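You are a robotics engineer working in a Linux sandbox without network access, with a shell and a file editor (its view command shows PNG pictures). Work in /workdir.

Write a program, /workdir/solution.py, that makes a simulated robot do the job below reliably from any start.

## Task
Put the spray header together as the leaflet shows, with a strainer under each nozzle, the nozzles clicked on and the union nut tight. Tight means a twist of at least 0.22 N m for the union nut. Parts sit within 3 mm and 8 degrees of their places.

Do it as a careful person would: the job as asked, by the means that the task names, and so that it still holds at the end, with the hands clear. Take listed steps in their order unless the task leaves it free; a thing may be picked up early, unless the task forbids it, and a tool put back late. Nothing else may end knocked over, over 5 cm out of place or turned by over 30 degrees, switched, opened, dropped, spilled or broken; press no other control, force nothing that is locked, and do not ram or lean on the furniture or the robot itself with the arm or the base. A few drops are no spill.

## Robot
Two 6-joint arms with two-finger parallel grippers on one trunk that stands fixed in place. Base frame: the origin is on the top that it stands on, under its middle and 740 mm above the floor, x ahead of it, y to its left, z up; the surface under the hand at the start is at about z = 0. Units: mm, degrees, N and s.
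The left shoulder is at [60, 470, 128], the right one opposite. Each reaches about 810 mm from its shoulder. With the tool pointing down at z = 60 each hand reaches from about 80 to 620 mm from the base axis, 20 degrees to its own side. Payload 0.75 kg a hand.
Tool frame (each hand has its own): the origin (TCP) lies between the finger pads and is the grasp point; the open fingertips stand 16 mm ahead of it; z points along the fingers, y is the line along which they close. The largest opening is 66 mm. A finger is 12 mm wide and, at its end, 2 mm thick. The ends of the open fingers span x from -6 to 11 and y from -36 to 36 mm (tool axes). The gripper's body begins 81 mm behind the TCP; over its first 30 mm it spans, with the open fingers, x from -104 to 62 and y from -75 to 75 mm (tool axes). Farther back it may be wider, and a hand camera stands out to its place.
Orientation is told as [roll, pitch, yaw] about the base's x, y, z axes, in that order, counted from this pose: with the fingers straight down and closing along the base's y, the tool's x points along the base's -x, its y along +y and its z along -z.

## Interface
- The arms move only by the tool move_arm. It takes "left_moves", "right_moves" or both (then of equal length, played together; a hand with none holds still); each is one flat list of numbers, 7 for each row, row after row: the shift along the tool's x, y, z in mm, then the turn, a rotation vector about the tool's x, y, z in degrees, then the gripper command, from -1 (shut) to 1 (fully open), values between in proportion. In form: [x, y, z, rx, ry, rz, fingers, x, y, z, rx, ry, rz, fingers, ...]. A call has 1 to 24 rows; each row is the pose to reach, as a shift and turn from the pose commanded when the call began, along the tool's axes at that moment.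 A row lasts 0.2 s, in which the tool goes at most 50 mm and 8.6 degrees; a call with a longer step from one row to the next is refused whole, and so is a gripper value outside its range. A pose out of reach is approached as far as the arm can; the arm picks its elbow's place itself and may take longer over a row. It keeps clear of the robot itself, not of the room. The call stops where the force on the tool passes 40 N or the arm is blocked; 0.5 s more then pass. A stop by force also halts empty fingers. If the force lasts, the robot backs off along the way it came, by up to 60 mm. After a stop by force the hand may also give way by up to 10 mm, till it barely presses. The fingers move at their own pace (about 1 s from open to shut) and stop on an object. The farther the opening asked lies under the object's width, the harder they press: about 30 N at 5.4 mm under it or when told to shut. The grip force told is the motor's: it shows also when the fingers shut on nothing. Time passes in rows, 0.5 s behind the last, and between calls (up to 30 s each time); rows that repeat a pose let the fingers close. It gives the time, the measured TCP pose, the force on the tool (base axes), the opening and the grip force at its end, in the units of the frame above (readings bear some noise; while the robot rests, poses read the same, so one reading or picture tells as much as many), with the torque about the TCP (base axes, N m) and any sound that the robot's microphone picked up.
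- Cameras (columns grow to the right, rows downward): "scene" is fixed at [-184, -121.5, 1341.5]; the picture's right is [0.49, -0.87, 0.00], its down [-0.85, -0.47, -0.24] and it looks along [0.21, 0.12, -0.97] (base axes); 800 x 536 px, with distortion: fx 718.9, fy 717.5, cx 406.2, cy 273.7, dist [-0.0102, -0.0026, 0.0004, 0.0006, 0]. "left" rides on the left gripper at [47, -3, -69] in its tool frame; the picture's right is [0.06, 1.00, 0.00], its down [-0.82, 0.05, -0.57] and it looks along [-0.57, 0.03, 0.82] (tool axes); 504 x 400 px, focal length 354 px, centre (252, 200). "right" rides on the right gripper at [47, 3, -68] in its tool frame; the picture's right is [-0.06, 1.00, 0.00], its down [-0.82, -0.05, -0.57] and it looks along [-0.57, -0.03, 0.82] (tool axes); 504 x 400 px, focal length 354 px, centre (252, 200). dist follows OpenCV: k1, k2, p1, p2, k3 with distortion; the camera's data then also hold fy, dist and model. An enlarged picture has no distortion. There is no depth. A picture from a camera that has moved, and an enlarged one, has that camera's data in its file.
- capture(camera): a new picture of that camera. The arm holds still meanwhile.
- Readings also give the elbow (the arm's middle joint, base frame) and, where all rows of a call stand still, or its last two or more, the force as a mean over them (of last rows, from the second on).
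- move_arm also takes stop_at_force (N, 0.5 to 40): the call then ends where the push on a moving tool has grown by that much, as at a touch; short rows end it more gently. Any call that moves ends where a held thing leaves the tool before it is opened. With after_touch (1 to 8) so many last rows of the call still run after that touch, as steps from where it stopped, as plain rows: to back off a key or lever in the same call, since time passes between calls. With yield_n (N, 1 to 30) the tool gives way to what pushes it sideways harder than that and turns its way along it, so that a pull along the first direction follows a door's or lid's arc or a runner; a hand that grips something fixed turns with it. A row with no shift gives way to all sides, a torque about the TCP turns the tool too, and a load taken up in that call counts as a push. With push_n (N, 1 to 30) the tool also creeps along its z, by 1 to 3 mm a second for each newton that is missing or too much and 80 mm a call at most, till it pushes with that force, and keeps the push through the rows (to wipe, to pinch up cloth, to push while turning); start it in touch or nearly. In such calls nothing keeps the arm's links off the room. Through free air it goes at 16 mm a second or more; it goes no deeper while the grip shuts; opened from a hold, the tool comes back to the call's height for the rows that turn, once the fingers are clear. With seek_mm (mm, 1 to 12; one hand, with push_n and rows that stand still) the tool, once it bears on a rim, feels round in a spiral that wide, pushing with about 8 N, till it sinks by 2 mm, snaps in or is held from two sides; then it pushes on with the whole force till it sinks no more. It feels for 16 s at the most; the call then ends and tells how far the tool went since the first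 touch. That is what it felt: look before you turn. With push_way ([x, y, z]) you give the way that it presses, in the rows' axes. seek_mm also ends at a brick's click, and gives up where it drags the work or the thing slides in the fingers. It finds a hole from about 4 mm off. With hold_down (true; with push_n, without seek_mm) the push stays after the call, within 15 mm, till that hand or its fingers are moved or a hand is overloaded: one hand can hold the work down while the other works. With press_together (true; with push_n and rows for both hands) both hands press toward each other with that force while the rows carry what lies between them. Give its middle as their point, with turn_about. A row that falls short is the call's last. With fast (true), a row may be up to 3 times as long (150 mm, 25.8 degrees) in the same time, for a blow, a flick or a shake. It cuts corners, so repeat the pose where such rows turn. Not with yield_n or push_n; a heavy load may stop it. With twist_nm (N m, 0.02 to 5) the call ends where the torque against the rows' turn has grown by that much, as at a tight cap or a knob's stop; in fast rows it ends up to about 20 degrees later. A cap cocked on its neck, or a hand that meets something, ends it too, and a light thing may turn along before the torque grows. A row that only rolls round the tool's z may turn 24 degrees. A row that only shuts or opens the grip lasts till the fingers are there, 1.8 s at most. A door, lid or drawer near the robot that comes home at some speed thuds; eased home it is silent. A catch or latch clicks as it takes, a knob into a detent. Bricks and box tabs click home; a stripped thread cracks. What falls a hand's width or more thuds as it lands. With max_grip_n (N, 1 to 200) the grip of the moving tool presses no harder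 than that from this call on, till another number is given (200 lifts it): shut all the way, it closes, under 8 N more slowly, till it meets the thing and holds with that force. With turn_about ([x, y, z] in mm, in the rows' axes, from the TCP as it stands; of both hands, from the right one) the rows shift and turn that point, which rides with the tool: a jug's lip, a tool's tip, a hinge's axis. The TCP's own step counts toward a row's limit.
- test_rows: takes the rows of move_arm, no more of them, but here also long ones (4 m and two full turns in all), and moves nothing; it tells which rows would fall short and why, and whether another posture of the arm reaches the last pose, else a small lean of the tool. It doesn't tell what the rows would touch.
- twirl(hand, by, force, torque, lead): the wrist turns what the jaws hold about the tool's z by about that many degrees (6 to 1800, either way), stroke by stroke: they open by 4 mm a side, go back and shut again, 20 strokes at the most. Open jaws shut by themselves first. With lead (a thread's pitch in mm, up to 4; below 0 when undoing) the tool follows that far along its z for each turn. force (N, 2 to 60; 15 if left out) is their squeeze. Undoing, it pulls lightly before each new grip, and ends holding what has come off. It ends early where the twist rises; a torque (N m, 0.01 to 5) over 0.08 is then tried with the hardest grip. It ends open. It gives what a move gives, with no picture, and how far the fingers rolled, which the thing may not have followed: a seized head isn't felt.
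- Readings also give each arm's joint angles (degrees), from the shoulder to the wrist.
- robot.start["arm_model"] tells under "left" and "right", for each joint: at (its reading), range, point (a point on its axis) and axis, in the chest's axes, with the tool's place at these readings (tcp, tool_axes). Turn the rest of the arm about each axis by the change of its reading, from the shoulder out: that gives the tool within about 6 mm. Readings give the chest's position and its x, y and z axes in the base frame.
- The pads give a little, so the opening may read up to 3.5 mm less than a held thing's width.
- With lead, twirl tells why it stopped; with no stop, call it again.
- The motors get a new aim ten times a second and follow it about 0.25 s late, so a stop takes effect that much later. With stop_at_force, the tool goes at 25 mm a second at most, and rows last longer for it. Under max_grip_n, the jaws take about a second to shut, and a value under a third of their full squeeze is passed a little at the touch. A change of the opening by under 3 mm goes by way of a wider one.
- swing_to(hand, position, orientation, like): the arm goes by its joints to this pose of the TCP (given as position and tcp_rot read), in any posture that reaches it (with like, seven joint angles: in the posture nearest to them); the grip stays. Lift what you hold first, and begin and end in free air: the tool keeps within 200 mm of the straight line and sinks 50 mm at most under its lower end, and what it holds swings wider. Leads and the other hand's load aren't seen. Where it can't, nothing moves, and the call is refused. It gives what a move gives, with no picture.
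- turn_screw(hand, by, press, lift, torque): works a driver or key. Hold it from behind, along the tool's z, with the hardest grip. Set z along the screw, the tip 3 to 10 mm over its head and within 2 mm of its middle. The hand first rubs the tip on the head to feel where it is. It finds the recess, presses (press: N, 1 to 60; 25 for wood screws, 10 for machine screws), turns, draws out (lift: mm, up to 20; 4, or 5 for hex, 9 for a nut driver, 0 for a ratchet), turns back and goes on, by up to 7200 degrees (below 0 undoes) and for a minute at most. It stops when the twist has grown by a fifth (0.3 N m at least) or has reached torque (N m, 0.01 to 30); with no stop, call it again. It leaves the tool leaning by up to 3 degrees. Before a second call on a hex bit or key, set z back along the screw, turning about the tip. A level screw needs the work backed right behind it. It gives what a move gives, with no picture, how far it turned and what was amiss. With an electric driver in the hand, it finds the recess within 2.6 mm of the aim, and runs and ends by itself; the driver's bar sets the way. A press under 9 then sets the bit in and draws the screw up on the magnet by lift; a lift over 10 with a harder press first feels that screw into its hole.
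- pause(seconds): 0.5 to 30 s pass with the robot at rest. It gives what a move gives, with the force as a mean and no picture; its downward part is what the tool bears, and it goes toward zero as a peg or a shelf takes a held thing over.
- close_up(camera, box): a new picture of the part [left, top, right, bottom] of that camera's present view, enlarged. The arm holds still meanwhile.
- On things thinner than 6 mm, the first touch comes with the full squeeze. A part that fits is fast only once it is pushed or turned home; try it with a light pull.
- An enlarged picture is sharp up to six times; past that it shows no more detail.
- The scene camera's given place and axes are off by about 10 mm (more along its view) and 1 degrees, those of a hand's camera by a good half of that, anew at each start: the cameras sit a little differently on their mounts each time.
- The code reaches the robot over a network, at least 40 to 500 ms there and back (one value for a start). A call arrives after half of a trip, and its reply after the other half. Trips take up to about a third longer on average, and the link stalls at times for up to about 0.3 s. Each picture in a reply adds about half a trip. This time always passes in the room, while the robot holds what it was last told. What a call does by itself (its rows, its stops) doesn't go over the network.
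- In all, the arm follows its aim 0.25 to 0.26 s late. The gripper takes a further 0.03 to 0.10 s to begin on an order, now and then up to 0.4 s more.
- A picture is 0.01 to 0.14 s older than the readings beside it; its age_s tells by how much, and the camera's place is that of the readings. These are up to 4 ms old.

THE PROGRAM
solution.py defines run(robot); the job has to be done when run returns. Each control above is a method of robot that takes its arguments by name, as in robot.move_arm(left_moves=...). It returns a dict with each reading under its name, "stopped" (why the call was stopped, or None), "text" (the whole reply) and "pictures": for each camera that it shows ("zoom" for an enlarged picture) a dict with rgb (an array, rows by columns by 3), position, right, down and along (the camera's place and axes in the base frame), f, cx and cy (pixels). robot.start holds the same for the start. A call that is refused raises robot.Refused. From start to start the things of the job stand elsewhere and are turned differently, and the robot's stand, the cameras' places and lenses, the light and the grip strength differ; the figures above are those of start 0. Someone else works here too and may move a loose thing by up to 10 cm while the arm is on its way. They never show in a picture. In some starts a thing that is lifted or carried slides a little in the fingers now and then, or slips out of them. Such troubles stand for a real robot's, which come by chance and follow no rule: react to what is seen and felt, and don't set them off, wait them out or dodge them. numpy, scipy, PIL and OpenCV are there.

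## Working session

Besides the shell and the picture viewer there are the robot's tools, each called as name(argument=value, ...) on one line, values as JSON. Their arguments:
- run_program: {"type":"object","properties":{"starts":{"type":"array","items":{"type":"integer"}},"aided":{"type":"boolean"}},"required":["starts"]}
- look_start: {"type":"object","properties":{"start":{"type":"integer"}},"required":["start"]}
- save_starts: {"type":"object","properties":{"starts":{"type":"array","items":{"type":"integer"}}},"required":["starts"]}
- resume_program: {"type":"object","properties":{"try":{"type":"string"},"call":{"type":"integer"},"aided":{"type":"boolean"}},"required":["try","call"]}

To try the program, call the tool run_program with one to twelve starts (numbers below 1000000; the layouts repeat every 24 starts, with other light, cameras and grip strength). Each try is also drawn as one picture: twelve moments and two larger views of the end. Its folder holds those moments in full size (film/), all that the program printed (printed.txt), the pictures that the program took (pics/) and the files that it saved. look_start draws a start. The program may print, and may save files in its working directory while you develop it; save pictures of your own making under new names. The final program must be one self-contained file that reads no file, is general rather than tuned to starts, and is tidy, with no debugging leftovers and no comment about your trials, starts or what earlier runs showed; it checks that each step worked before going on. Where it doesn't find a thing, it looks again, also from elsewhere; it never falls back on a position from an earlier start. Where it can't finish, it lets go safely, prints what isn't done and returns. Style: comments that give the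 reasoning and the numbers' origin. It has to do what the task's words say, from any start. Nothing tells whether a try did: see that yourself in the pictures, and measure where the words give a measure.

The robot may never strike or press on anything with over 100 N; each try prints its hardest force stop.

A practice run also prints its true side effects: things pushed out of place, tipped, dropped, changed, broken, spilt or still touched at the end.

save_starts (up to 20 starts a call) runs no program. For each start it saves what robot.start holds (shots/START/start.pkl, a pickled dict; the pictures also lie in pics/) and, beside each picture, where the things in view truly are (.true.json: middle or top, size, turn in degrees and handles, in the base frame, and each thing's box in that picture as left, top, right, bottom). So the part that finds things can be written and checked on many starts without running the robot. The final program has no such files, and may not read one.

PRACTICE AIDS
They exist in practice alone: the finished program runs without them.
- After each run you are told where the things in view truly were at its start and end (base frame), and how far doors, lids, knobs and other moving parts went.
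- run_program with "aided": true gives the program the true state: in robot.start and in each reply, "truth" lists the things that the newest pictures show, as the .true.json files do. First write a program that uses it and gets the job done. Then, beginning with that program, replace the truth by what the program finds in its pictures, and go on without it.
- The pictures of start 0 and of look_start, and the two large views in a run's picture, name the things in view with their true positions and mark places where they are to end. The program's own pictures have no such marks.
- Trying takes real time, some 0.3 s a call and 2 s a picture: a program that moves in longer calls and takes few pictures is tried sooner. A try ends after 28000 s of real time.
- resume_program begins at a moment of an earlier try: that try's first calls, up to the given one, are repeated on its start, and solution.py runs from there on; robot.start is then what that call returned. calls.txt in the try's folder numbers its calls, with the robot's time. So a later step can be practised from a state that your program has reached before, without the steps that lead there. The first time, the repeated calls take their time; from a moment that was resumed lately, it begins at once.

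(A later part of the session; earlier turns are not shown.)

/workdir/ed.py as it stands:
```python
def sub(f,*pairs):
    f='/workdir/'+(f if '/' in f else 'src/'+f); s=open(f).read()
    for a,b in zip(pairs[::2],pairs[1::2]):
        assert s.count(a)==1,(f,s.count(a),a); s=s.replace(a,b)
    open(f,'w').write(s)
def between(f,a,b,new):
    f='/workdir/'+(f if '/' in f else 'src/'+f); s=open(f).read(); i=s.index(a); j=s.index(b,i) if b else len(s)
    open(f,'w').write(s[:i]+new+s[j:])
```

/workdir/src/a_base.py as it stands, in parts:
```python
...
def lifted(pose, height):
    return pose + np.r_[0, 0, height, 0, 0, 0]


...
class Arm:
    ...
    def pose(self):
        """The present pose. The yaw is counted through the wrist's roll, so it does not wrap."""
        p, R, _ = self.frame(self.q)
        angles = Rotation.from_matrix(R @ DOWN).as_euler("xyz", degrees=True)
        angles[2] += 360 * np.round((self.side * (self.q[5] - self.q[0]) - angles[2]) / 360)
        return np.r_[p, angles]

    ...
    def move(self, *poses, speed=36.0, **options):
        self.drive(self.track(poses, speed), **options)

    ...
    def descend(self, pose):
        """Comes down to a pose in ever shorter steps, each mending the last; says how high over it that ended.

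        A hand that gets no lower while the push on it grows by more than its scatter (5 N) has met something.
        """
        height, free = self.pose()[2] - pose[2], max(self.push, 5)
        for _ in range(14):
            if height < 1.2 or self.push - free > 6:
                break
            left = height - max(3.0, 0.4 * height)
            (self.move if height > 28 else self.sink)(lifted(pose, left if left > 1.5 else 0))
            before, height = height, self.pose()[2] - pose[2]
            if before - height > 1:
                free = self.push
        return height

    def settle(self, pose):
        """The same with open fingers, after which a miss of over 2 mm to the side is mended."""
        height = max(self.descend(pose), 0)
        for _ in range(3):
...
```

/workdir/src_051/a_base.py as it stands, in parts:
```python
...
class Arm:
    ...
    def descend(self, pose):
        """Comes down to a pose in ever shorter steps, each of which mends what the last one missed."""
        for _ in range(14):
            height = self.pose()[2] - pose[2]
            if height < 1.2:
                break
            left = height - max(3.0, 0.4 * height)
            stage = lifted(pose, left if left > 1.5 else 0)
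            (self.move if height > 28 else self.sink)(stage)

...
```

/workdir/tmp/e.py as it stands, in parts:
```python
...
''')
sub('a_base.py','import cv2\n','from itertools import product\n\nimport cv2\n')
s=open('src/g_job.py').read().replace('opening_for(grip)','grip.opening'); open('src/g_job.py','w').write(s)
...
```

```bash
cd /workdir; python3 - <<'E'
from ed import sub
sub('a_base.py','''        A hand that gets no lower while the push on it grows by more than its scatter (5 N) has met something.
''','''        A hand that gets no lower while the push grows by more than its scatter (5 N) has met something, and eases off.
''','''            if height < 1.2 or self.push - free > 6:
                break
            left''','''            if height < 1.2:
                break
            left''','''                free = self.push
        return height
''','''                free = self.push
            elif self.push - free > 6:
                self.move(lifted(self.pose(), 1))
                break
        return height
''')
E
python3 final.py; python3 tmp/unused.py; cp solution.py tmp/final_054.py; rm -rf src_054; cp -r src src_054; diff tmp/final_051.py solution.py
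```

```text
1824 lines; over 120: 0
unused def run
undefined set()
no doc ['costs']
302c302,306
<         """Comes down to a pose in ever shorter steps, each of which mends what the last one missed."""
---
>         """Comes down to a pose in ever shorter steps, each mending the last; says how high over it that ended.
> 
>         A hand that gets no lower while the push grows by more than its scatter (5 N) has met something, and eases off.
>         """
>         height, free = self.pose()[2] - pose[2], max(self.push, 5)
304d307
<             height = self.pose()[2] - pose[2]
308,309c311,318
<             stage = lifted(pose, left if left > 1.5 else 0)
<             (self.move if height > 28 else self.sink)(stage)
---
>             (self.move if height > 28 else self.sink)(lifted(pose, left if left > 1.5 else 0))
>             before, height = height, self.pose()[2] - pose[2]
>             if before - height > 1:
>                 free = self.push
>             elif self.push - free > 6:
>                 self.move(lifted(self.pose(), 1))
>                 break
>         return height
312,313c321,322
<         """Comes down to a pose with open fingers, and mends a miss of over 2 mm to the side."""
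<         self.descend(pose)
---
>         """The same with open fingers, after which a miss of over 2 mm to the side is mended."""
>         height = max(self.descend(pose), 0)
316c325,326
<                 self.move(pose)
---
>                 self.move(lifted(pose, height))
>         return height
1503,1508c1513,1515
<         if part.tilt:       # so low down, the height is felt for
<             height = arm.touch(pose, 16, -2)
<             if height > 5:
<                 raise Trouble(f"something is in the way beside the {kind.name}")
<         else:
<             arm.settle(pose)
---
>         height = arm.touch(pose, 16, -2) if part.tilt else arm.settle(pose)     # beside a fallen part it is felt for
>         if height > 5:
>             raise Trouble(f"something is in the way beside the {kind.name}")
```

run_program(starts=[305568,847226,271588,530550,200864,937810,695148,467246,153039,303330,250340,885790])

```text
start 305568: the program ran to its end; ended at 1379 s after 882 calls; force stops 0; side effects: none; picture: runs/054_start305568/film.png
truly, at the start (base frame, mm): spray header middle [203.0, 62.0, 20.0], turned -108.0 degrees; jet strainer middle [61.0, 302.0, 16.0], turned 111.0 degrees; jet strainer middle [103.0, 318.0, 16.0], turned 111.0 degrees; jet strainer middle [144.0, 333.0, 16.0], turned 111.0 degrees; jet strainer middle [185.0, 349.0, 16.0], turned 111.0 degrees; jet strainer middle [77.0, 261.0, 16.0], turned 111.0 degrees; jet strainer middle [118.0, 277.0, 16.0], turned 111.0 degrees; jet strainer middle [159.0, 292.0, 16.0], turned 111.0 degrees; jet strainer middle [200.0, 308.0, 16.0], turned 111.0 degrees; flow restrictor middle [337.0, 173.0, 14.0], turned 127.0 degrees; sealing washer middle [336.0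, 129.0, 4.0], turned 87.0 degrees; hose tail middle [352.0, 63.0, 22.0], turned 94.0 degrees; red nozzle middle [148.0, -133.0, 17.0], turned 99.0 degrees; blue nozzle middle [88.0, -191.0, 17.0], turned 85.0 degrees; blue nozzle middle [33.0, -217.0, 17.0], turned 105.0 degrees; red nozzle middle [223.0, -139.0, 17.0], turned 76.0 degrees
truly, at the end (base frame, mm): spray header middle [202.0, 63.0, 20.0], turned -108.0 degrees; jet strainer middle [125.0, -36.0, 36.0], turned 113.0 degrees; flow restrictor middle [202.0, 63.0, 38.0], turned 147.0 degrees; hose tail middle [203.0, 63.0, 69.0], turned 174.0 degrees; red nozzle middle [280.0, 161.0, 41.0], turned 126.0 degrees; blue nozzle middle [182.0, 136.0, 41.0], turned -56.0 degrees; blue nozzle middle [262.0, 108.0, 41.0], turned 81.0 degrees; red nozzle middle [205.0, -62.0, 42.0], turned 85.0 degrees; red nozzle middle [200.0, 188.0, 41.0], turned 142.0 degrees; blue nozzle middle [223.0, -9.0, 41.0], turned 54.0 degrees; blue nozzle middle [143.0, 17.0, 41.0], turned 67.0 degrees; red nozzle middle [125.0, -36.0, 41.0], turned 112.0 degrees; union nut middle [202.0, 63.0, 47.0], turned -132.0 degrees; spout tube middle [310.0, 595.0, 68.0], turned 0.0 degrees; plunger knob middle [290.0, 515.0, 12.0], turned 90.0 degrees; portion collar middle [220.0, 515.0, 5.0], turned 90.0 degrees
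The spray header is assembled.

start 847226: the program ran to its end; ended at 1293 s after 1026 calls; force stops 0; side effects: none; picture: runs/054_start847226/film.png
truly, at the start (base frame, mm): spray header middle [188.0, 78.0, 20.0], turned -91.0 degrees; jet strainer middle [24.0, 341.0, 16.0], turned 96.0 degrees; jet strainer middle [67.0, 346.0, 16.0], turned 96.0 degrees; jet strainer middle [111.0, 351.0, 16.0], turned 96.0 degrees; jet strainer middle [155.0, 356.0, 16.0], turned 96.0 degrees; jet strainer middle [29.0, 297.0, 16.0], turned 96.0 degrees; jet strainer middle [72.0, 302.0, 16.0], turned 96.0 degrees; jet strainer middle [116.0, 307.0, 16.0], turned 96.0 degrees; jet strainer middle [160.0, 312.0, 16.0], turned 96.0 degrees; flow restrictor middle [276.0, 286.0, 14.0], turned 111.0 degrees; sealing washer middle [285.0, 107.0, 4.0], turned 109.0 degrees; hose tail middle [341.0, 45.0, 22.0], turned 84.0 degrees; red nozzle middle [69.0, -85.0, 17.0], turned 95.0 degrees; blue nozzle middle [136.0, -117.0, 17.0], turned 112.0 degrees; blue nozzle middle [68.0, -203.0, 17.0], turned 73.0 degrees; red nozzle middle [90.0, 7.0, 17.0], turned 62.0 degrees
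truly, at the end (base frame, mm): spray header middle [188.0, 79.0, 20.0], turned -91.0 degrees; jet strainer middle [147.0, 197.0, 36.0], turned 106.0 degrees; hose tail middle [187.0, 79.0, 69.0], turned -172.0 degrees; red nozzle middle [232.0, 196.0, 41.0], turned 170.0 degrees; blue nozzle middle [147.0, 141.0, 41.0], turned 121.0 degrees; blue nozzle middle [231.0, 140.0, 41.0], turned 166.0 degrees; red nozzle middle [147.0, 197.0, 41.0], turned 1.0 degrees; red nozzle middle [227.0, -40.0, 41.0], turned 88.0 degrees; blue nozzle middle [228.0, 16.0, 41.0], turned 163.0 degrees; blue nozzle middle [144.0, 17.0, 41.0], turned 56.0 degrees; red nozzle middle [143.0, -39.0, 41.0], turned 142.0 degrees; union nut middle [188.0, 79.0, 47.0], turned 69.0 degrees; spout tube middle [310.0, 595.0, 68.0], turned 0.0 degrees; plunger knob middle [290.0, 515.0, 12.0], turned 90.0 degrees; portion collar middle [160.0, 515.0, 5.0], turned 90.0 degrees; drying block middle [230.0, 595.0, 17.0], turned -90.0 degrees
The spray header is assembled.

start 271588: the program ran to its end; ended at 1250 s after 924 calls; force stops 0; side effects: none; picture: runs/054_start271588/film.png
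truly, at the start (base frame, mm): spray header middle [193.0, -113.0, 20.0], turned -67.0 degrees; jet strainer middle [78.0, 152.0, 16.0], turned 117.0 degrees; jet strainer middle [118.0, 171.0, 16.0], turned 117.0 degrees; jet strainer middle [157.0, 191.0, 16.0], turned 117.0 degrees; jet strainer middle [196.0, 211.0, 16.0], turned 117.0 degrees; jet strainer middle [98.0, 112.0, 16.0], turned 117.0 degrees; jet strainer middle [138.0, 132.0, 16.0], turned 117.0 degrees; jet strainer middle [177.0, 152.0, 16.0], turned 117.0 degrees; jet strainer middle [216.0, 172.0, 16.0], turned 117.0 degrees; flow restrictor middle [354.0, -29.0, 14.0], turned 75.0 degrees; sealing washer middle [339.0, -83.0, 4.0], turned 104.0 degrees; hose tail middle [340.0, -150.0, 22.0], turned 83.0 degrees; red nozzle middle [144.0, -300.0, 17.0], turned 79.0 degrees; blue nozzle middle [213.0, -387.0, 17.0], turned 91.0 degrees; blue nozzle middle [82.0, -338.0, 17.0], turned 119.0 degrees; red nozzle middle [230.0, -328.0, 17.0], turned 91.0 degrees
truly, at the end (base frame, mm): spray header middle [217.0, -41.0, 20.0], turned -69.0 degrees; hose tail middle [217.0, -41.0, 69.0], turned -16.0 degrees; red nozzle middle [136.0, 54.0, 41.0], turned 168.0 degrees; blue nozzle middle [279.0, -84.0, 41.0], turned 74.0 degrees; blue nozzle middle [234.0, 31.0, 41.0], turned -47.0 degrees; red nozzle middle [221.0, -166.0, 41.0], turned 129.0 degrees; red nozzle middle [214.0, 84.0, 41.0], turned 57.0 degrees; blue nozzle middle [200.0, -114.0, 41.0], turned 61.0 degrees; blue nozzle middle [156.0, 1.0, 41.0], turned 28.0 degrees; red nozzle middle [299.0, -136.0, 41.0], turned 163.0 degrees; union nut middle [217.0, -41.0, 47.0], turned -11.0 degrees; spout tube middle [310.0, 395.0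, 68.0], turned 0.0 degrees; small ball middle [218.0, 395.0, 11.0], turned 90.0 degrees; drying block middle [230.0, 395.0, 17.0], turned -90.0 degrees; plunger knob middle [290.0, 315.0, 12.0], turned 90.0 degrees; lock ring middle [330.0, 485.0, 9.0], turned 90.0 degrees
The spray header is assembled.

start 530550: the program ran to its end; ended at 1386 s after 960 calls; force stops 0; side effects: none; picture: runs/054_start530550/film.png
truly, at the start (base frame, mm): spray header middle [230.0, 111.0, 20.0], turned -94.0 degrees; jet strainer middle [205.0, 409.0, 16.0], turned 68.0 degrees; jet strainer middle [246.0, 393.0, 16.0], turned 68.0 degrees; jet strainer middle [287.0, 377.0, 16.0], turned 68.0 degrees; jet strainer middle [327.0, 361.0, 16.0], turned 68.0 degrees; jet strainer middle [189.0, 369.0, 16.0], turned 68.0 degrees; jet strainer middle [229.0, 352.0, 16.0], turned 68.0 degrees; jet strainer middle [270.0, 336.0, 16.0], turned 68.0 degrees; jet strainer middle [311.0, 320.0, 16.0], turned 68.0 degrees; flow restrictor middle [349.0, 179.0, 14.0], turned 65.0 degrees; sealing washer middle [346.0, 123.0, 4.0], turned 78.0 degrees; hose tail middle [345.0, 55.0, 22.0], turned 102.0 degrees; red nozzle middle [139.0, -83.0, 17.0], turned 97.0 degrees; blue nozzle middle [208.0, -190.0, 17.0], turned 64.0 degrees; blue nozzle middle [213.0, -292.0, 17.0], turned 122.0 degrees; red nozzle middle [324.0, -114.0, 17.0], turned 64.0 degrees
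truly, at the end (base frame, mm): spray header middle [229.0, 113.0, 20.0], turned -94.0 degrees; jet strainer middle [196.0, 234.0, 36.0], turned 60.0 degrees; hose tail middle [229.0, 112.0, 69.0], turned 93.0 degrees; red nozzle middle [196.0, 233.0, 41.0], turned 118.0 degrees; blue nozzle middle [192.0, 177.0, 41.0], turned 43.0 degrees; blue nozzle middle [267.0, 48.0, 41.0], turned 139.0 degrees; red nozzle middle [280.0, 227.0, 41.0], turned 81.0 degrees; red nozzle middle [262.0, -8.0, 41.0], turned 56.0 degrees; blue nozzle middle [183.0, 54.0, 41.0], turned -119.0 degrees; blue nozzle middle [276.0, 171.0, 41.0], turned -42.0 degrees; red nozzle middle [179.0, -2.0, 41.0], turned 81.0 degrees; union nut middle [229.0, 113.0, 47.0], turned 82.0 degrees; strainer block middle [246.0, 373.0, 7.0], turned -112.0 degrees; spout tube middle [310.0, 595.0, 68.0], turned 0.0 degrees; plunger knob middle [290.0, 515.0, 12.0], turned 90.0 degrees; portion collar middle [220.0, 515.0, 5.0], turned 90.0 degrees
Taking stock, as the blue nozzle is not at [ 204. -188.].
The spray header is assembled.

start 200864: the program ran to its end; ended at 1228 s after 931 calls; force stops 0; side effects: none; picture: runs/054_start200864/film.png
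truly, at the start (base frame, mm): spray header middle [203.0, 102.0, 20.0], turned -109.0 degrees; jet strainer middle [234.0, 359.0, 16.0], turned 103.0 degrees; jet strainer middle [277.0, 368.0, 16.0], turned 103.0 degrees; jet strainer middle [320.0, 378.0, 16.0], turned 103.0 degrees; jet strainer middle [363.0, 387.0, 16.0], turned 103.0 degrees; jet strainer middle [244.0, 316.0, 16.0], turned 103.0 degrees; jet strainer middle [287.0, 325.0, 16.0], turned 103.0 degrees; jet strainer middle [330.0, 335.0, 16.0], turned 103.0 degrees; jet strainer middle [373.0, 345.0, 16.0], turned 103.0 degrees; flow restrictor middle [329.0, 179.0, 14.0], turned 98.0 degrees; sealing washer middle [346.0, 111.0, 4.0], turned 89.0 degrees; hose tail middle [343.0, 59.0, 22.0], turned 78.0 degrees; red nozzle middle [66.0, -79.0, 17.0], turned 112.0 degrees; blue nozzle middle [322.0, -158.0, 17.0], turned 107.0 degrees; blue nozzle middle [121.0, -265.0, 17.0], turned 108.0 degrees; red nozzle middle [163.0, -96.0, 17.0], turned 85.0 degrees
truly, at the end (base frame, mm): spray header middle [202.0, 103.0, 20.0], turned -109.0 degrees; jet strainer middle [202.0, 228.0, 36.0], turned 82.0 degrees; hose tail middle [202.0, 102.0, 69.0], turned 96.0 degrees; red nozzle middle [202.0, 228.0, 41.0], turned 29.0 degrees; blue nozzle middle [184.0, 175.0, 42.0], turned 55.0 degrees; blue nozzle middle [221.0, 30.0, 41.0], turned 166.0 degrees; red nozzle middle [281.0, 200.0, 41.0], turned 107.0 degrees; red nozzle middle [203.0, -22.0, 41.0], turned 58.0 degrees; blue nozzle middle [263.0, 147.0, 41.0], turned -120.0 degrees; blue nozzle middle [142.0, 58.0, 41.0], turned 17.0 degrees; red nozzle middle [123.0, 6.0, 41.0], turned 131.0 degrees; union nut middle [202.0, 103.0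, 47.0], turned 2.0 degrees; strainer block middle [287.0, 357.0, 7.0], turned -78.0 degrees; spout tube middle [310.0, 595.0, 68.0], turned 0.0 degrees; plunger knob middle [290.0, 515.0, 12.0], turned 90.0 degrees; portion collar middle [220.0, 515.0, 5.0], turned 90.0 degrees
Taking stock, as the place for the blue nozzle is not where it was.
The spray header is assembled.

start 937810: the program ran to its end; ended at 1367 s after 921 calls; force stops 0; side effects: none; picture: runs/054_start937810/film.png
truly, at the start (base frame, mm): spray header middle [222.0, -89.0, 20.0], turned -83.0 degrees; jet strainer middle [224.0, 176.0, 16.0], turned 80.0 degrees; jet strainer middle [267.0, 169.0, 16.0], turned 80.0 degrees; jet strainer middle [310.0, 161.0, 16.0], turned 80.0 degrees; jet strainer middle [354.0, 154.0, 16.0], turned 80.0 degrees; jet strainer middle [216.0, 133.0, 16.0], turned 80.0 degrees; jet strainer middle [260.0, 125.0, 16.0], turned 80.0 degrees; jet strainer middle [303.0, 118.0, 16.0], turned 80.0 degrees; jet strainer middle [346.0, 111.0, 16.0], turned 80.0 degrees; flow restrictor middle [351.0, 9.0, 14.0], turned 97.0 degrees; sealing washer middle [345.0, -55.0, 4.0], turned 102.0 degrees; hose tail middle [340.0, -139.0, 22.0], turned 75.0 degrees; red nozzle middle [16.0, -201.0, 17.0], turned 91.0 degrees; blue nozzle middle [111.0, -316.0, 17.0], turned 119.0 degrees; blue nozzle middle [227.0, -375.0, 17.0], turned 95.0 degrees; red nozzle middle [212.0, -272.0, 17.0], turned 107.0 degrees
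truly, at the end (base frame, mm): spray header middle [222.0, -89.0, 20.0], turned -82.0 degrees; hose tail middle [221.0, -89.0, 69.0], turned -42.0 degrees; red nozzle middle [248.0, 33.0, 41.0], turned 45.0 degrees; blue nozzle middle [255.0, -22.0, 41.0], turned 113.0 degrees; blue nozzle middle [172.0, -33.0, 41.0], turned 158.0 degrees; red nozzle middle [279.0, -201.0, 41.0], turned 135.0 degrees; red nozzle middle [165.0, 21.0, 41.0], turned 63.0 degrees; blue nozzle middle [188.0, -157.0, 41.0], turned 78.0 degrees; blue nozzle middle [271.0, -145.0, 41.0], turned 62.0 degrees; red nozzle middle [195.0, -212.0, 41.0], turned 130.0 degrees; union nut middle [222.0, -89.0, 47.0], turned -23.0 degrees; spout tube middle [310.0, 395.0, 68.0], turned 0.0 degrees; small ball middle [218.0, 395.0, 11.0], turned 90.0 degrees; drying block middle [230.0, 395.0, 17.0], turned -90.0 degrees; plunger knob middle [290.0, 315.0, 12.0], turned 90.0 degrees; lock ring middle [330.0, 485.0, 9.0], turned 90.0 degrees
Taking stock, as the red nozzle was not gripped.
The spray header is assembled.

start 695148: the program ran to its end; ended at 1279 s after 906 calls; force stops 0; side effects: none; picture: runs/054_start695148/film.png
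truly, at the start (base frame, mm): spray header middle [180.0, 75.0, 20.0], turned -94.0 degrees; jet strainer middle [178.0, 406.0, 16.0], turned 75.0 degrees; jet strainer middle [220.0, 394.0, 16.0], turned 75.0 degrees; jet strainer middle [263.0, 383.0, 16.0], turned 75.0 degrees; jet strainer middle [305.0, 372.0, 16.0], turned 75.0 degrees; jet strainer middle [166.0, 363.0, 16.0], turned 75.0 degrees; jet strainer middle [209.0, 352.0, 16.0], turned 75.0 degrees; jet strainer middle [251.0, 340.0, 16.0], turned 75.0 degrees; jet strainer middle [294.0, 329.0, 16.0], turned 75.0 degrees; flow restrictor middle [294.0, 79.0, 14.0], turned 85.0 degrees; sealing washer middle [325.0, 169.0, 4.0], turned 106.0 degrees; hose tail middle [364.0, 61.0, 22.0], turned 115.0 degrees; red nozzle middle [68.0, -88.0, 17.0], turned 85.0 degrees; blue nozzle middle [208.0, -189.0, 17.0], turned 108.0 degrees; blue nozzle middle [144.0, -288.0, 17.0], turned 105.0 degrees; red nozzle middle [215.0, -119.0, 17.0], turned 87.0 degrees
truly, at the end (base frame, mm): spray header middle [179.0, 78.0, 20.0], turned -94.0 degrees; jet strainer middle [217.0, 13.0, 36.0], turned 29.0 degrees; flow restrictor middle [179.0, 78.0, 38.0], turned 25.0 degrees; hose tail middle [179.0, 78.0, 69.0], turned 140.0 degrees; red nozzle middle [146.0, 199.0, 41.0], turned 11.0 degrees; blue nozzle middle [142.0, 143.0, 41.0], turned 129.0 degrees; blue nozzle middle [216.0, 13.0, 42.0], turned 112.0 degrees; red nozzle middle [230.0, 192.0, 41.0], turned 101.0 degrees; red nozzle middle [129.0, -37.0, 41.0], turned 86.0 degrees; blue nozzle middle [133.0, 19.0, 41.0], turned 104.0 degrees; blue nozzle middle [226.0, 136.0, 41.0], turned -173.0 degrees; red nozzle middle [212.0, -43.0, 41.0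], turned 101.0 degrees; union nut middle [179.0, 78.0, 47.0], turned 91.0 degrees; strainer block middle [223.0, 379.0, 7.0], turned -105.0 degrees; spout tube middle [310.0, 595.0, 68.0], turned 0.0 degrees; plunger knob middle [290.0, 515.0, 12.0], turned 90.0 degrees
Taking stock, as the flow restrictor is not at [299.  78.].
The spray header is assembled.

start 467246: the program ran to its end; ended at 1584 s after 877 calls; force stops 0; side effects: none; picture: runs/054_start467246/film.png
truly, at the start (base frame, mm): spray header middle [217.0, 68.0, 20.0], turned -82.0 degrees; jet strainer middle [151.0, 346.0, 16.0], turned 117.0 degrees; jet strainer middle [190.0, 366.0, 16.0], turned 117.0 degrees; jet strainer middle [249.0, 346.0, 16.0], turned 117.0 degrees; jet strainer middle [289.0, 366.0, 16.0], turned 117.0 degrees; flow restrictor middle [319.0, 201.0, 14.0], turned 109.0 degrees; sealing washer middle [347.0, 110.0, 4.0], turned 87.0 degrees; hose tail middle [352.0, 46.0, 22.0], turned 77.0 degrees; red nozzle middle [93.0, -80.0, 17.0], turned 75.0 degrees; blue nozzle middle [212.0, -172.0, 17.0], turned 81.0 degrees; blue nozzle middle [71.0, -218.0, 17.0], turned 98.0 degrees; red nozzle middle [150.0, -114.0, 17.0], turned 83.0 degrees; red nozzle middle [133.0, -205.0, 17.0], turned 59.0 degrees; blue nozzle middle [336.0, -212.0, 17.0], turned 61.0 degrees; blue nozzle middle [321.0, -120.0, 17.0], turned 96.0 degrees; red nozzle middle [270.0, -116.0, 17.0], turned 94.0 degrees
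truly, at the end (base frame, mm): spray header middle [217.0, 69.0, 20.0], turned -82.0 degrees; jet strainer middle [159.0, 180.0, 36.0], turned 84.0 degrees; hose tail middle [217.0, 69.0, 69.0], turned -176.0 degrees; red nozzle middle [242.0, 191.0, 41.0], turned 90.0 degrees; blue nozzle middle [167.0, 124.0, 41.0], turned 70.0 degrees; blue nozzle middle [267.0, 14.0, 41.0], turned -175.0 degrees; red nozzle middle [159.0, 179.0, 41.0], turned 87.0 degrees; red nozzle middle [192.0, -54.0, 41.0], turned 51.0 degrees; blue nozzle middle [184.0, 1.0, 41.0], turned -36.0 degrees; blue nozzle middle [250.0, 136.0, 41.0], turned 166.0 degrees; red nozzle middle [275.0, -42.0, 41.0], turned 83.0 degrees; union nut middle [217.0, 69.0, 47.0], turned 52.0 degrees; strainer block middle [208.0, 364.0, 7.0], turned -63.0 degrees; spout tube middle [310.0, 595.0, 68.0], turned 0.0 degrees; portion collar middle [220.0, 515.0, 5.0], turned 90.0 degrees; portion collar middle [160.0, 515.0, 5.0], turned 90.0 degrees
The spray header is assembled.

start 153039: the program ran to its end; ended at 2079 s after 1207 calls; force stops 0; side effects: none; picture: runs/054_start153039/film.png
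truly, at the start (base frame, mm): spray header middle [195.0, 66.0, 20.0], turned -67.0 degrees; jet strainer middle [184.0, 387.0, 16.0], turned 71.0 degrees; jet strainer middle [225.0, 372.0, 16.0], turned 71.0 degrees; jet strainer middle [267.0, 358.0, 16.0], turned 71.0 degrees; jet strainer middle [308.0, 344.0, 16.0], turned 71.0 degrees; jet strainer middle [169.0, 345.0, 16.0], turned 71.0 degrees; jet strainer middle [211.0, 331.0, 16.0], turned 71.0 degrees; jet strainer middle [253.0, 317.0, 16.0], turned 71.0 degrees; jet strainer middle [294.0, 302.0, 16.0], turned 71.0 degrees; flow restrictor middle [352.0, 241.0, 14.0], turned 84.0 degrees; sealing washer middle [335.0, 118.0, 4.0], turned 82.0 degrees; hose tail middle [340.0, 46.0, 22.0], turned 72.0 degrees; red nozzle middle [129.0, -131.0, 17.0], turned 98.0 degrees; blue nozzle middle [340.0, -123.0, 17.0], turned 90.0 degrees; blue nozzle middle [193.0, -289.0, 17.0], turned 80.0 degrees; red nozzle middle [213.0, -164.0, 17.0], turned 114.0 degrees
truly, at the end (base frame, mm): spray header middle [195.0, 66.0, 20.0], turned -67.0 degrees; jet strainer middle [187.0, 191.0, 36.0], turned 35.0 degrees; hose tail middle [195.0, 65.0, 69.0], turned 92.0 degrees; red nozzle middle [187.0, 191.0, 41.0], turned 115.0 degrees; blue nozzle middle [209.0, 140.0, 41.0], turned 131.0 degrees; blue nozzle middle [181.0, -8.0, 41.0], turned 100.0 degrees; red nozzle middle [280.0, -26.0, 41.0], turned 130.0 degrees; red nozzle middle [203.0, -59.0, 42.0], turned 67.0 degrees; blue nozzle middle [132.0, 106.0, 41.0], turned 53.0 degrees; blue nozzle middle [258.0, 25.0, 41.0], turned -26.0 degrees; red nozzle middle [110.0, 158.0, 41.0], turned 81.0 degrees; union nut middle [195.0, 66.0, 47.0], turned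 -114.0 degrees; strainer block middle [228.0, 355.0, 7.0], turned -109.0 degrees; spout tube middle [310.0, 595.0, 68.0], turned 0.0 degrees; plunger knob middle [290.0, 515.0, 12.0], turned 90.0 degrees; portion collar middle [220.0, 515.0, 5.0], turned 90.0 degrees
Taking stock, as the left hand was stopped: stopped in row 9 (left hand): the held thing left the tool; the commanded pose is now the measured one.
Taking stock, as the hose tail did not stay where it was put.
The spray header is assembled.

start 303330: the program ran to its end; ended at 1195 s after 897 calls; force stops 0; side effects: none; picture: runs/054_start303330/film.png
truly, at the start (base frame, mm): spray header middle [231.0, 115.0, 20.0], turned -85.0 degrees; jet strainer middle [155.0, 375.0, 16.0], turned 82.0 degrees; jet strainer middle [198.0, 369.0, 16.0], turned 82.0 degrees; jet strainer middle [242.0, 363.0, 16.0], turned 82.0 degrees; jet strainer middle [285.0, 357.0, 16.0], turned 82.0 degrees; jet strainer middle [149.0, 332.0, 16.0], turned 82.0 degrees; jet strainer middle [192.0, 326.0, 16.0], turned 82.0 degrees; jet strainer middle [236.0, 320.0, 16.0], turned 82.0 degrees; jet strainer middle [279.0, 314.0, 16.0], turned 82.0 degrees; flow restrictor middle [358.0, 242.0, 14.0], turned 82.0 degrees; sealing washer middle [337.0, 161.0, 4.0], turned 79.0 degrees; hose tail middle [360.0, 66.0, 22.0], turned 84.0 degrees; red nozzle middle [88.0, -76.0, 17.0], turned 94.0 degrees; blue nozzle middle [157.0, -104.0, 17.0], turned 114.0 degrees; blue nozzle middle [156.0, -229.0, 17.0], turned 74.0 degrees; red nozzle middle [94.0, -13.0, 17.0], turned 105.0 degrees
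truly, at the end (base frame, mm): spray header middle [229.0, 123.0, 20.0], turned -84.0 degrees; jet strainer middle [259.0, 245.0, 36.0], turned 79.0 degrees; hose tail middle [229.0, 123.0, 69.0], turned 178.0 degrees; red nozzle middle [176.0, 236.0, 41.0], turned 100.0 degrees; blue nozzle middle [265.0, 188.0, 41.0], turned 128.0 degrees; blue nozzle middle [194.0, 57.0, 41.0], turned -158.0 degrees; red nozzle middle [259.0, 244.0, 41.0], turned 82.0 degrees; red nozzle middle [199.0, 1.0, 41.0], turned 87.0 degrees; blue nozzle middle [278.0, 65.0, 41.0], turned 64.0 degrees; blue nozzle middle [182.0, 180.0, 41.0], turned 27.0 degrees; red nozzle middle [283.0, 10.0, 41.0], turned 133.0 degrees; union nut middle [229.0, 123.0, 47.0], turned 28.0 degrees; spout tube middle [310.0, 595.0, 68.0], turned 0.0 degrees; strainer block middle [200.0, 357.0, 7.0], turned -99.0 degrees; plunger knob middle [290.0, 515.0, 12.0], turned 90.0 degrees; portion collar middle [220.0, 515.0, 5.0], turned 90.0 degrees
Taking stock, as the left hand came too close to the robot.
The spray header is assembled.

start 250340: the program ran to its end; ended at 1186 s after 928 calls; force stops 0; side effects: none; picture: runs/054_start250340/film.png
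truly, at the start (base frame, mm): spray header middle [172.0, 54.0, 20.0], turned -93.0 degrees; jet strainer middle [99.0, 352.0, 16.0], turned 56.0 degrees; jet strainer middle [135.0, 328.0, 16.0], turned 56.0 degrees; jet strainer middle [172.0, 303.0, 16.0], turned 56.0 degrees; jet strainer middle [209.0, 279.0, 16.0], turned 56.0 degrees; jet strainer middle [74.0, 316.0, 16.0], turned 56.0 degrees; jet strainer middle [111.0, 291.0, 16.0], turned 56.0 degrees; jet strainer middle [147.0, 267.0, 16.0], turned 56.0 degrees; jet strainer middle [184.0, 242.0, 16.0], turned 56.0 degrees; flow restrictor middle [323.0, 250.0, 14.0], turned 99.0 degrees; sealing washer middle [347.0, 119.0, 4.0], turned 86.0 degrees; hose tail middle [272.0, 113.0, 22.0], turned 85.0 degrees; red nozzle middle [101.0, -141.0, 17.0], turned 118.0 degrees; blue nozzle middle [224.0, -184.0, 17.0], turned 63.0 degrees; blue nozzle middle [74.0, -216.0, 17.0], turned 93.0 degrees; red nozzle middle [183.0, -128.0, 17.0], turned 97.0 degrees
truly, at the end (base frame, mm): spray header middle [171.0, 56.0, 20.0], turned -93.0 degrees; hose tail middle [171.0, 56.0, 69.0], turned 54.0 degrees; red nozzle middle [123.0, -59.0, 41.0], turned 117.0 degrees; blue nozzle middle [216.0, 116.0, 41.0], turned 102.0 degrees; blue nozzle middle [132.0, 120.0, 41.0], turned 90.0 degrees; red nozzle middle [220.0, 171.0, 41.0], turned 143.0 degrees; red nozzle middle [207.0, -64.0, 41.0], turned 76.0 degrees; blue nozzle middle [210.0, -7.0, 41.0], turned 128.0 degrees; blue nozzle middle [126.0, -3.0, 41.0], turned 1.0 degrees; red nozzle middle [135.0, 176.0, 41.0], turned 123.0 degrees; union nut middle [171.0, 56.0, 47.0], turned 169.0 degrees; spout tube middle [310.0, 595.0, 68.0], turned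 0.0 degrees; plunger knob middle [290.0, 515.0, 12.0], turned 90.0 degrees; portion collar middle [220.0, 515.0, 5.0], turned 90.0 degrees; portion collar middle [160.0, 515.0, 5.0], turned 90.0 degrees; strainer block middle [133.0, 311.0, 7.0], turned -125.0 degrees
Taking stock, as the blue nozzle is not at [ 226. -186.].
The spray header is assembled.

start 885790: the program ran to its end; ended at 955 s after 434 calls; force stops 0; side effects: none; picture: runs/054_start885790/film.png
truly, at the start (base frame, mm): spray header middle [163.0, 87.0, 20.0], turned -90.0 degrees; jet strainer middle [169.0, 396.0, 16.0], turned 72.0 degrees; jet strainer middle [211.0, 382.0, 16.0], turned 72.0 degrees; jet strainer middle [252.0, 368.0, 16.0], turned 72.0 degrees; jet strainer middle [294.0, 354.0, 16.0], turned 72.0 degrees; jet strainer middle [155.0, 354.0, 16.0], turned 72.0 degrees; jet strainer middle [197.0, 340.0, 16.0], turned 72.0 degrees; jet strainer middle [239.0, 326.0, 16.0], turned 72.0 degrees; jet strainer middle [280.0, 312.0, 16.0], turned 72.0 degrees; flow restrictor middle [360.0, 196.0, 14.0], turned 107.0 degrees; sealing washer middle [262.0, 149.0, 4.0], turned 109.0 degrees; hose tail middle [273.0, -17.0, 22.0], turned 126.0 degrees; red nozzle middle [54.0, -110.0, 17.0], turned 100.0 degrees; blue nozzle middle [148.0, -94.0, 17.0], turned 90.0 degrees; blue nozzle middle [112.0, -232.0, 17.0], turned 66.0 degrees; red nozzle middle [330.0, -36.0, 17.0], turned 65.0 degrees
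truly, at the end (base frame, mm): spray header middle [131.0, 145.0, 20.0], turned -96.0 degrees; jet strainer middle [169.0, 396.0, 16.0], turned 72.0 degrees; jet strainer middle [211.0, 382.0, 16.0], turned 72.0 degrees; jet strainer middle [252.0, 368.0, 16.0], turned 72.0 degrees; jet strainer middle [294.0, 354.0, 16.0], turned 72.0 degrees; jet strainer middle [155.0, 354.0, 16.0], turned 72.0 degrees; jet strainer middle [197.0, 340.0, 16.0], turned 72.0 degrees; jet strainer middle [239.0, 326.0, 16.0], turned 72.0 degrees; jet strainer middle [280.0, 312.0, 16.0], turned 72.0 degrees; flow restrictor middle [360.0, 196.0, 14.0], turned 107.0 degrees; sealing washer middle [262.0, 149.0, 4.0], turned 109.0 degrees; hose tail middle [273.0, -17.0, 22.0], turned 126.0 degrees; red nozzle middle [54.0, -110.0, 17.0], turned 100.0 degrees; blue nozzle middle [148.0, -94.0, 17.0], turned 90.0 degrees; blue nozzle middle [112.0, -232.0, 17.0], turned 66.0 degrees; red nozzle middle [330.0, -36.0, 17.0], turned 65.0 degrees
Taking stock, as the flow restrictor is not at [349. 199.].
Taking stock, as the header was not found.
Taking stock, as the header was not found.
Taking stock, as the header was not found.
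Taking stock, as the header was not found.
Taking stock, as the header was not found.
Taking stock, as the header was not found.
Taking stock, as the header was not found.
Taking stock, as the header was not found.
Taking stock, as the header was not found.
Taking stock, as the header was not found.
Taking stock, as the header was not found.
Not done: 1 x flow restrictor not fitted; 1 x washer not fitted; 1 x hose tail not fitted; 1 x union nut not fitted; 8 x strainer not fitted; 4 x blue nozzle not fitted; 4 x red nozzle not fitted.
```

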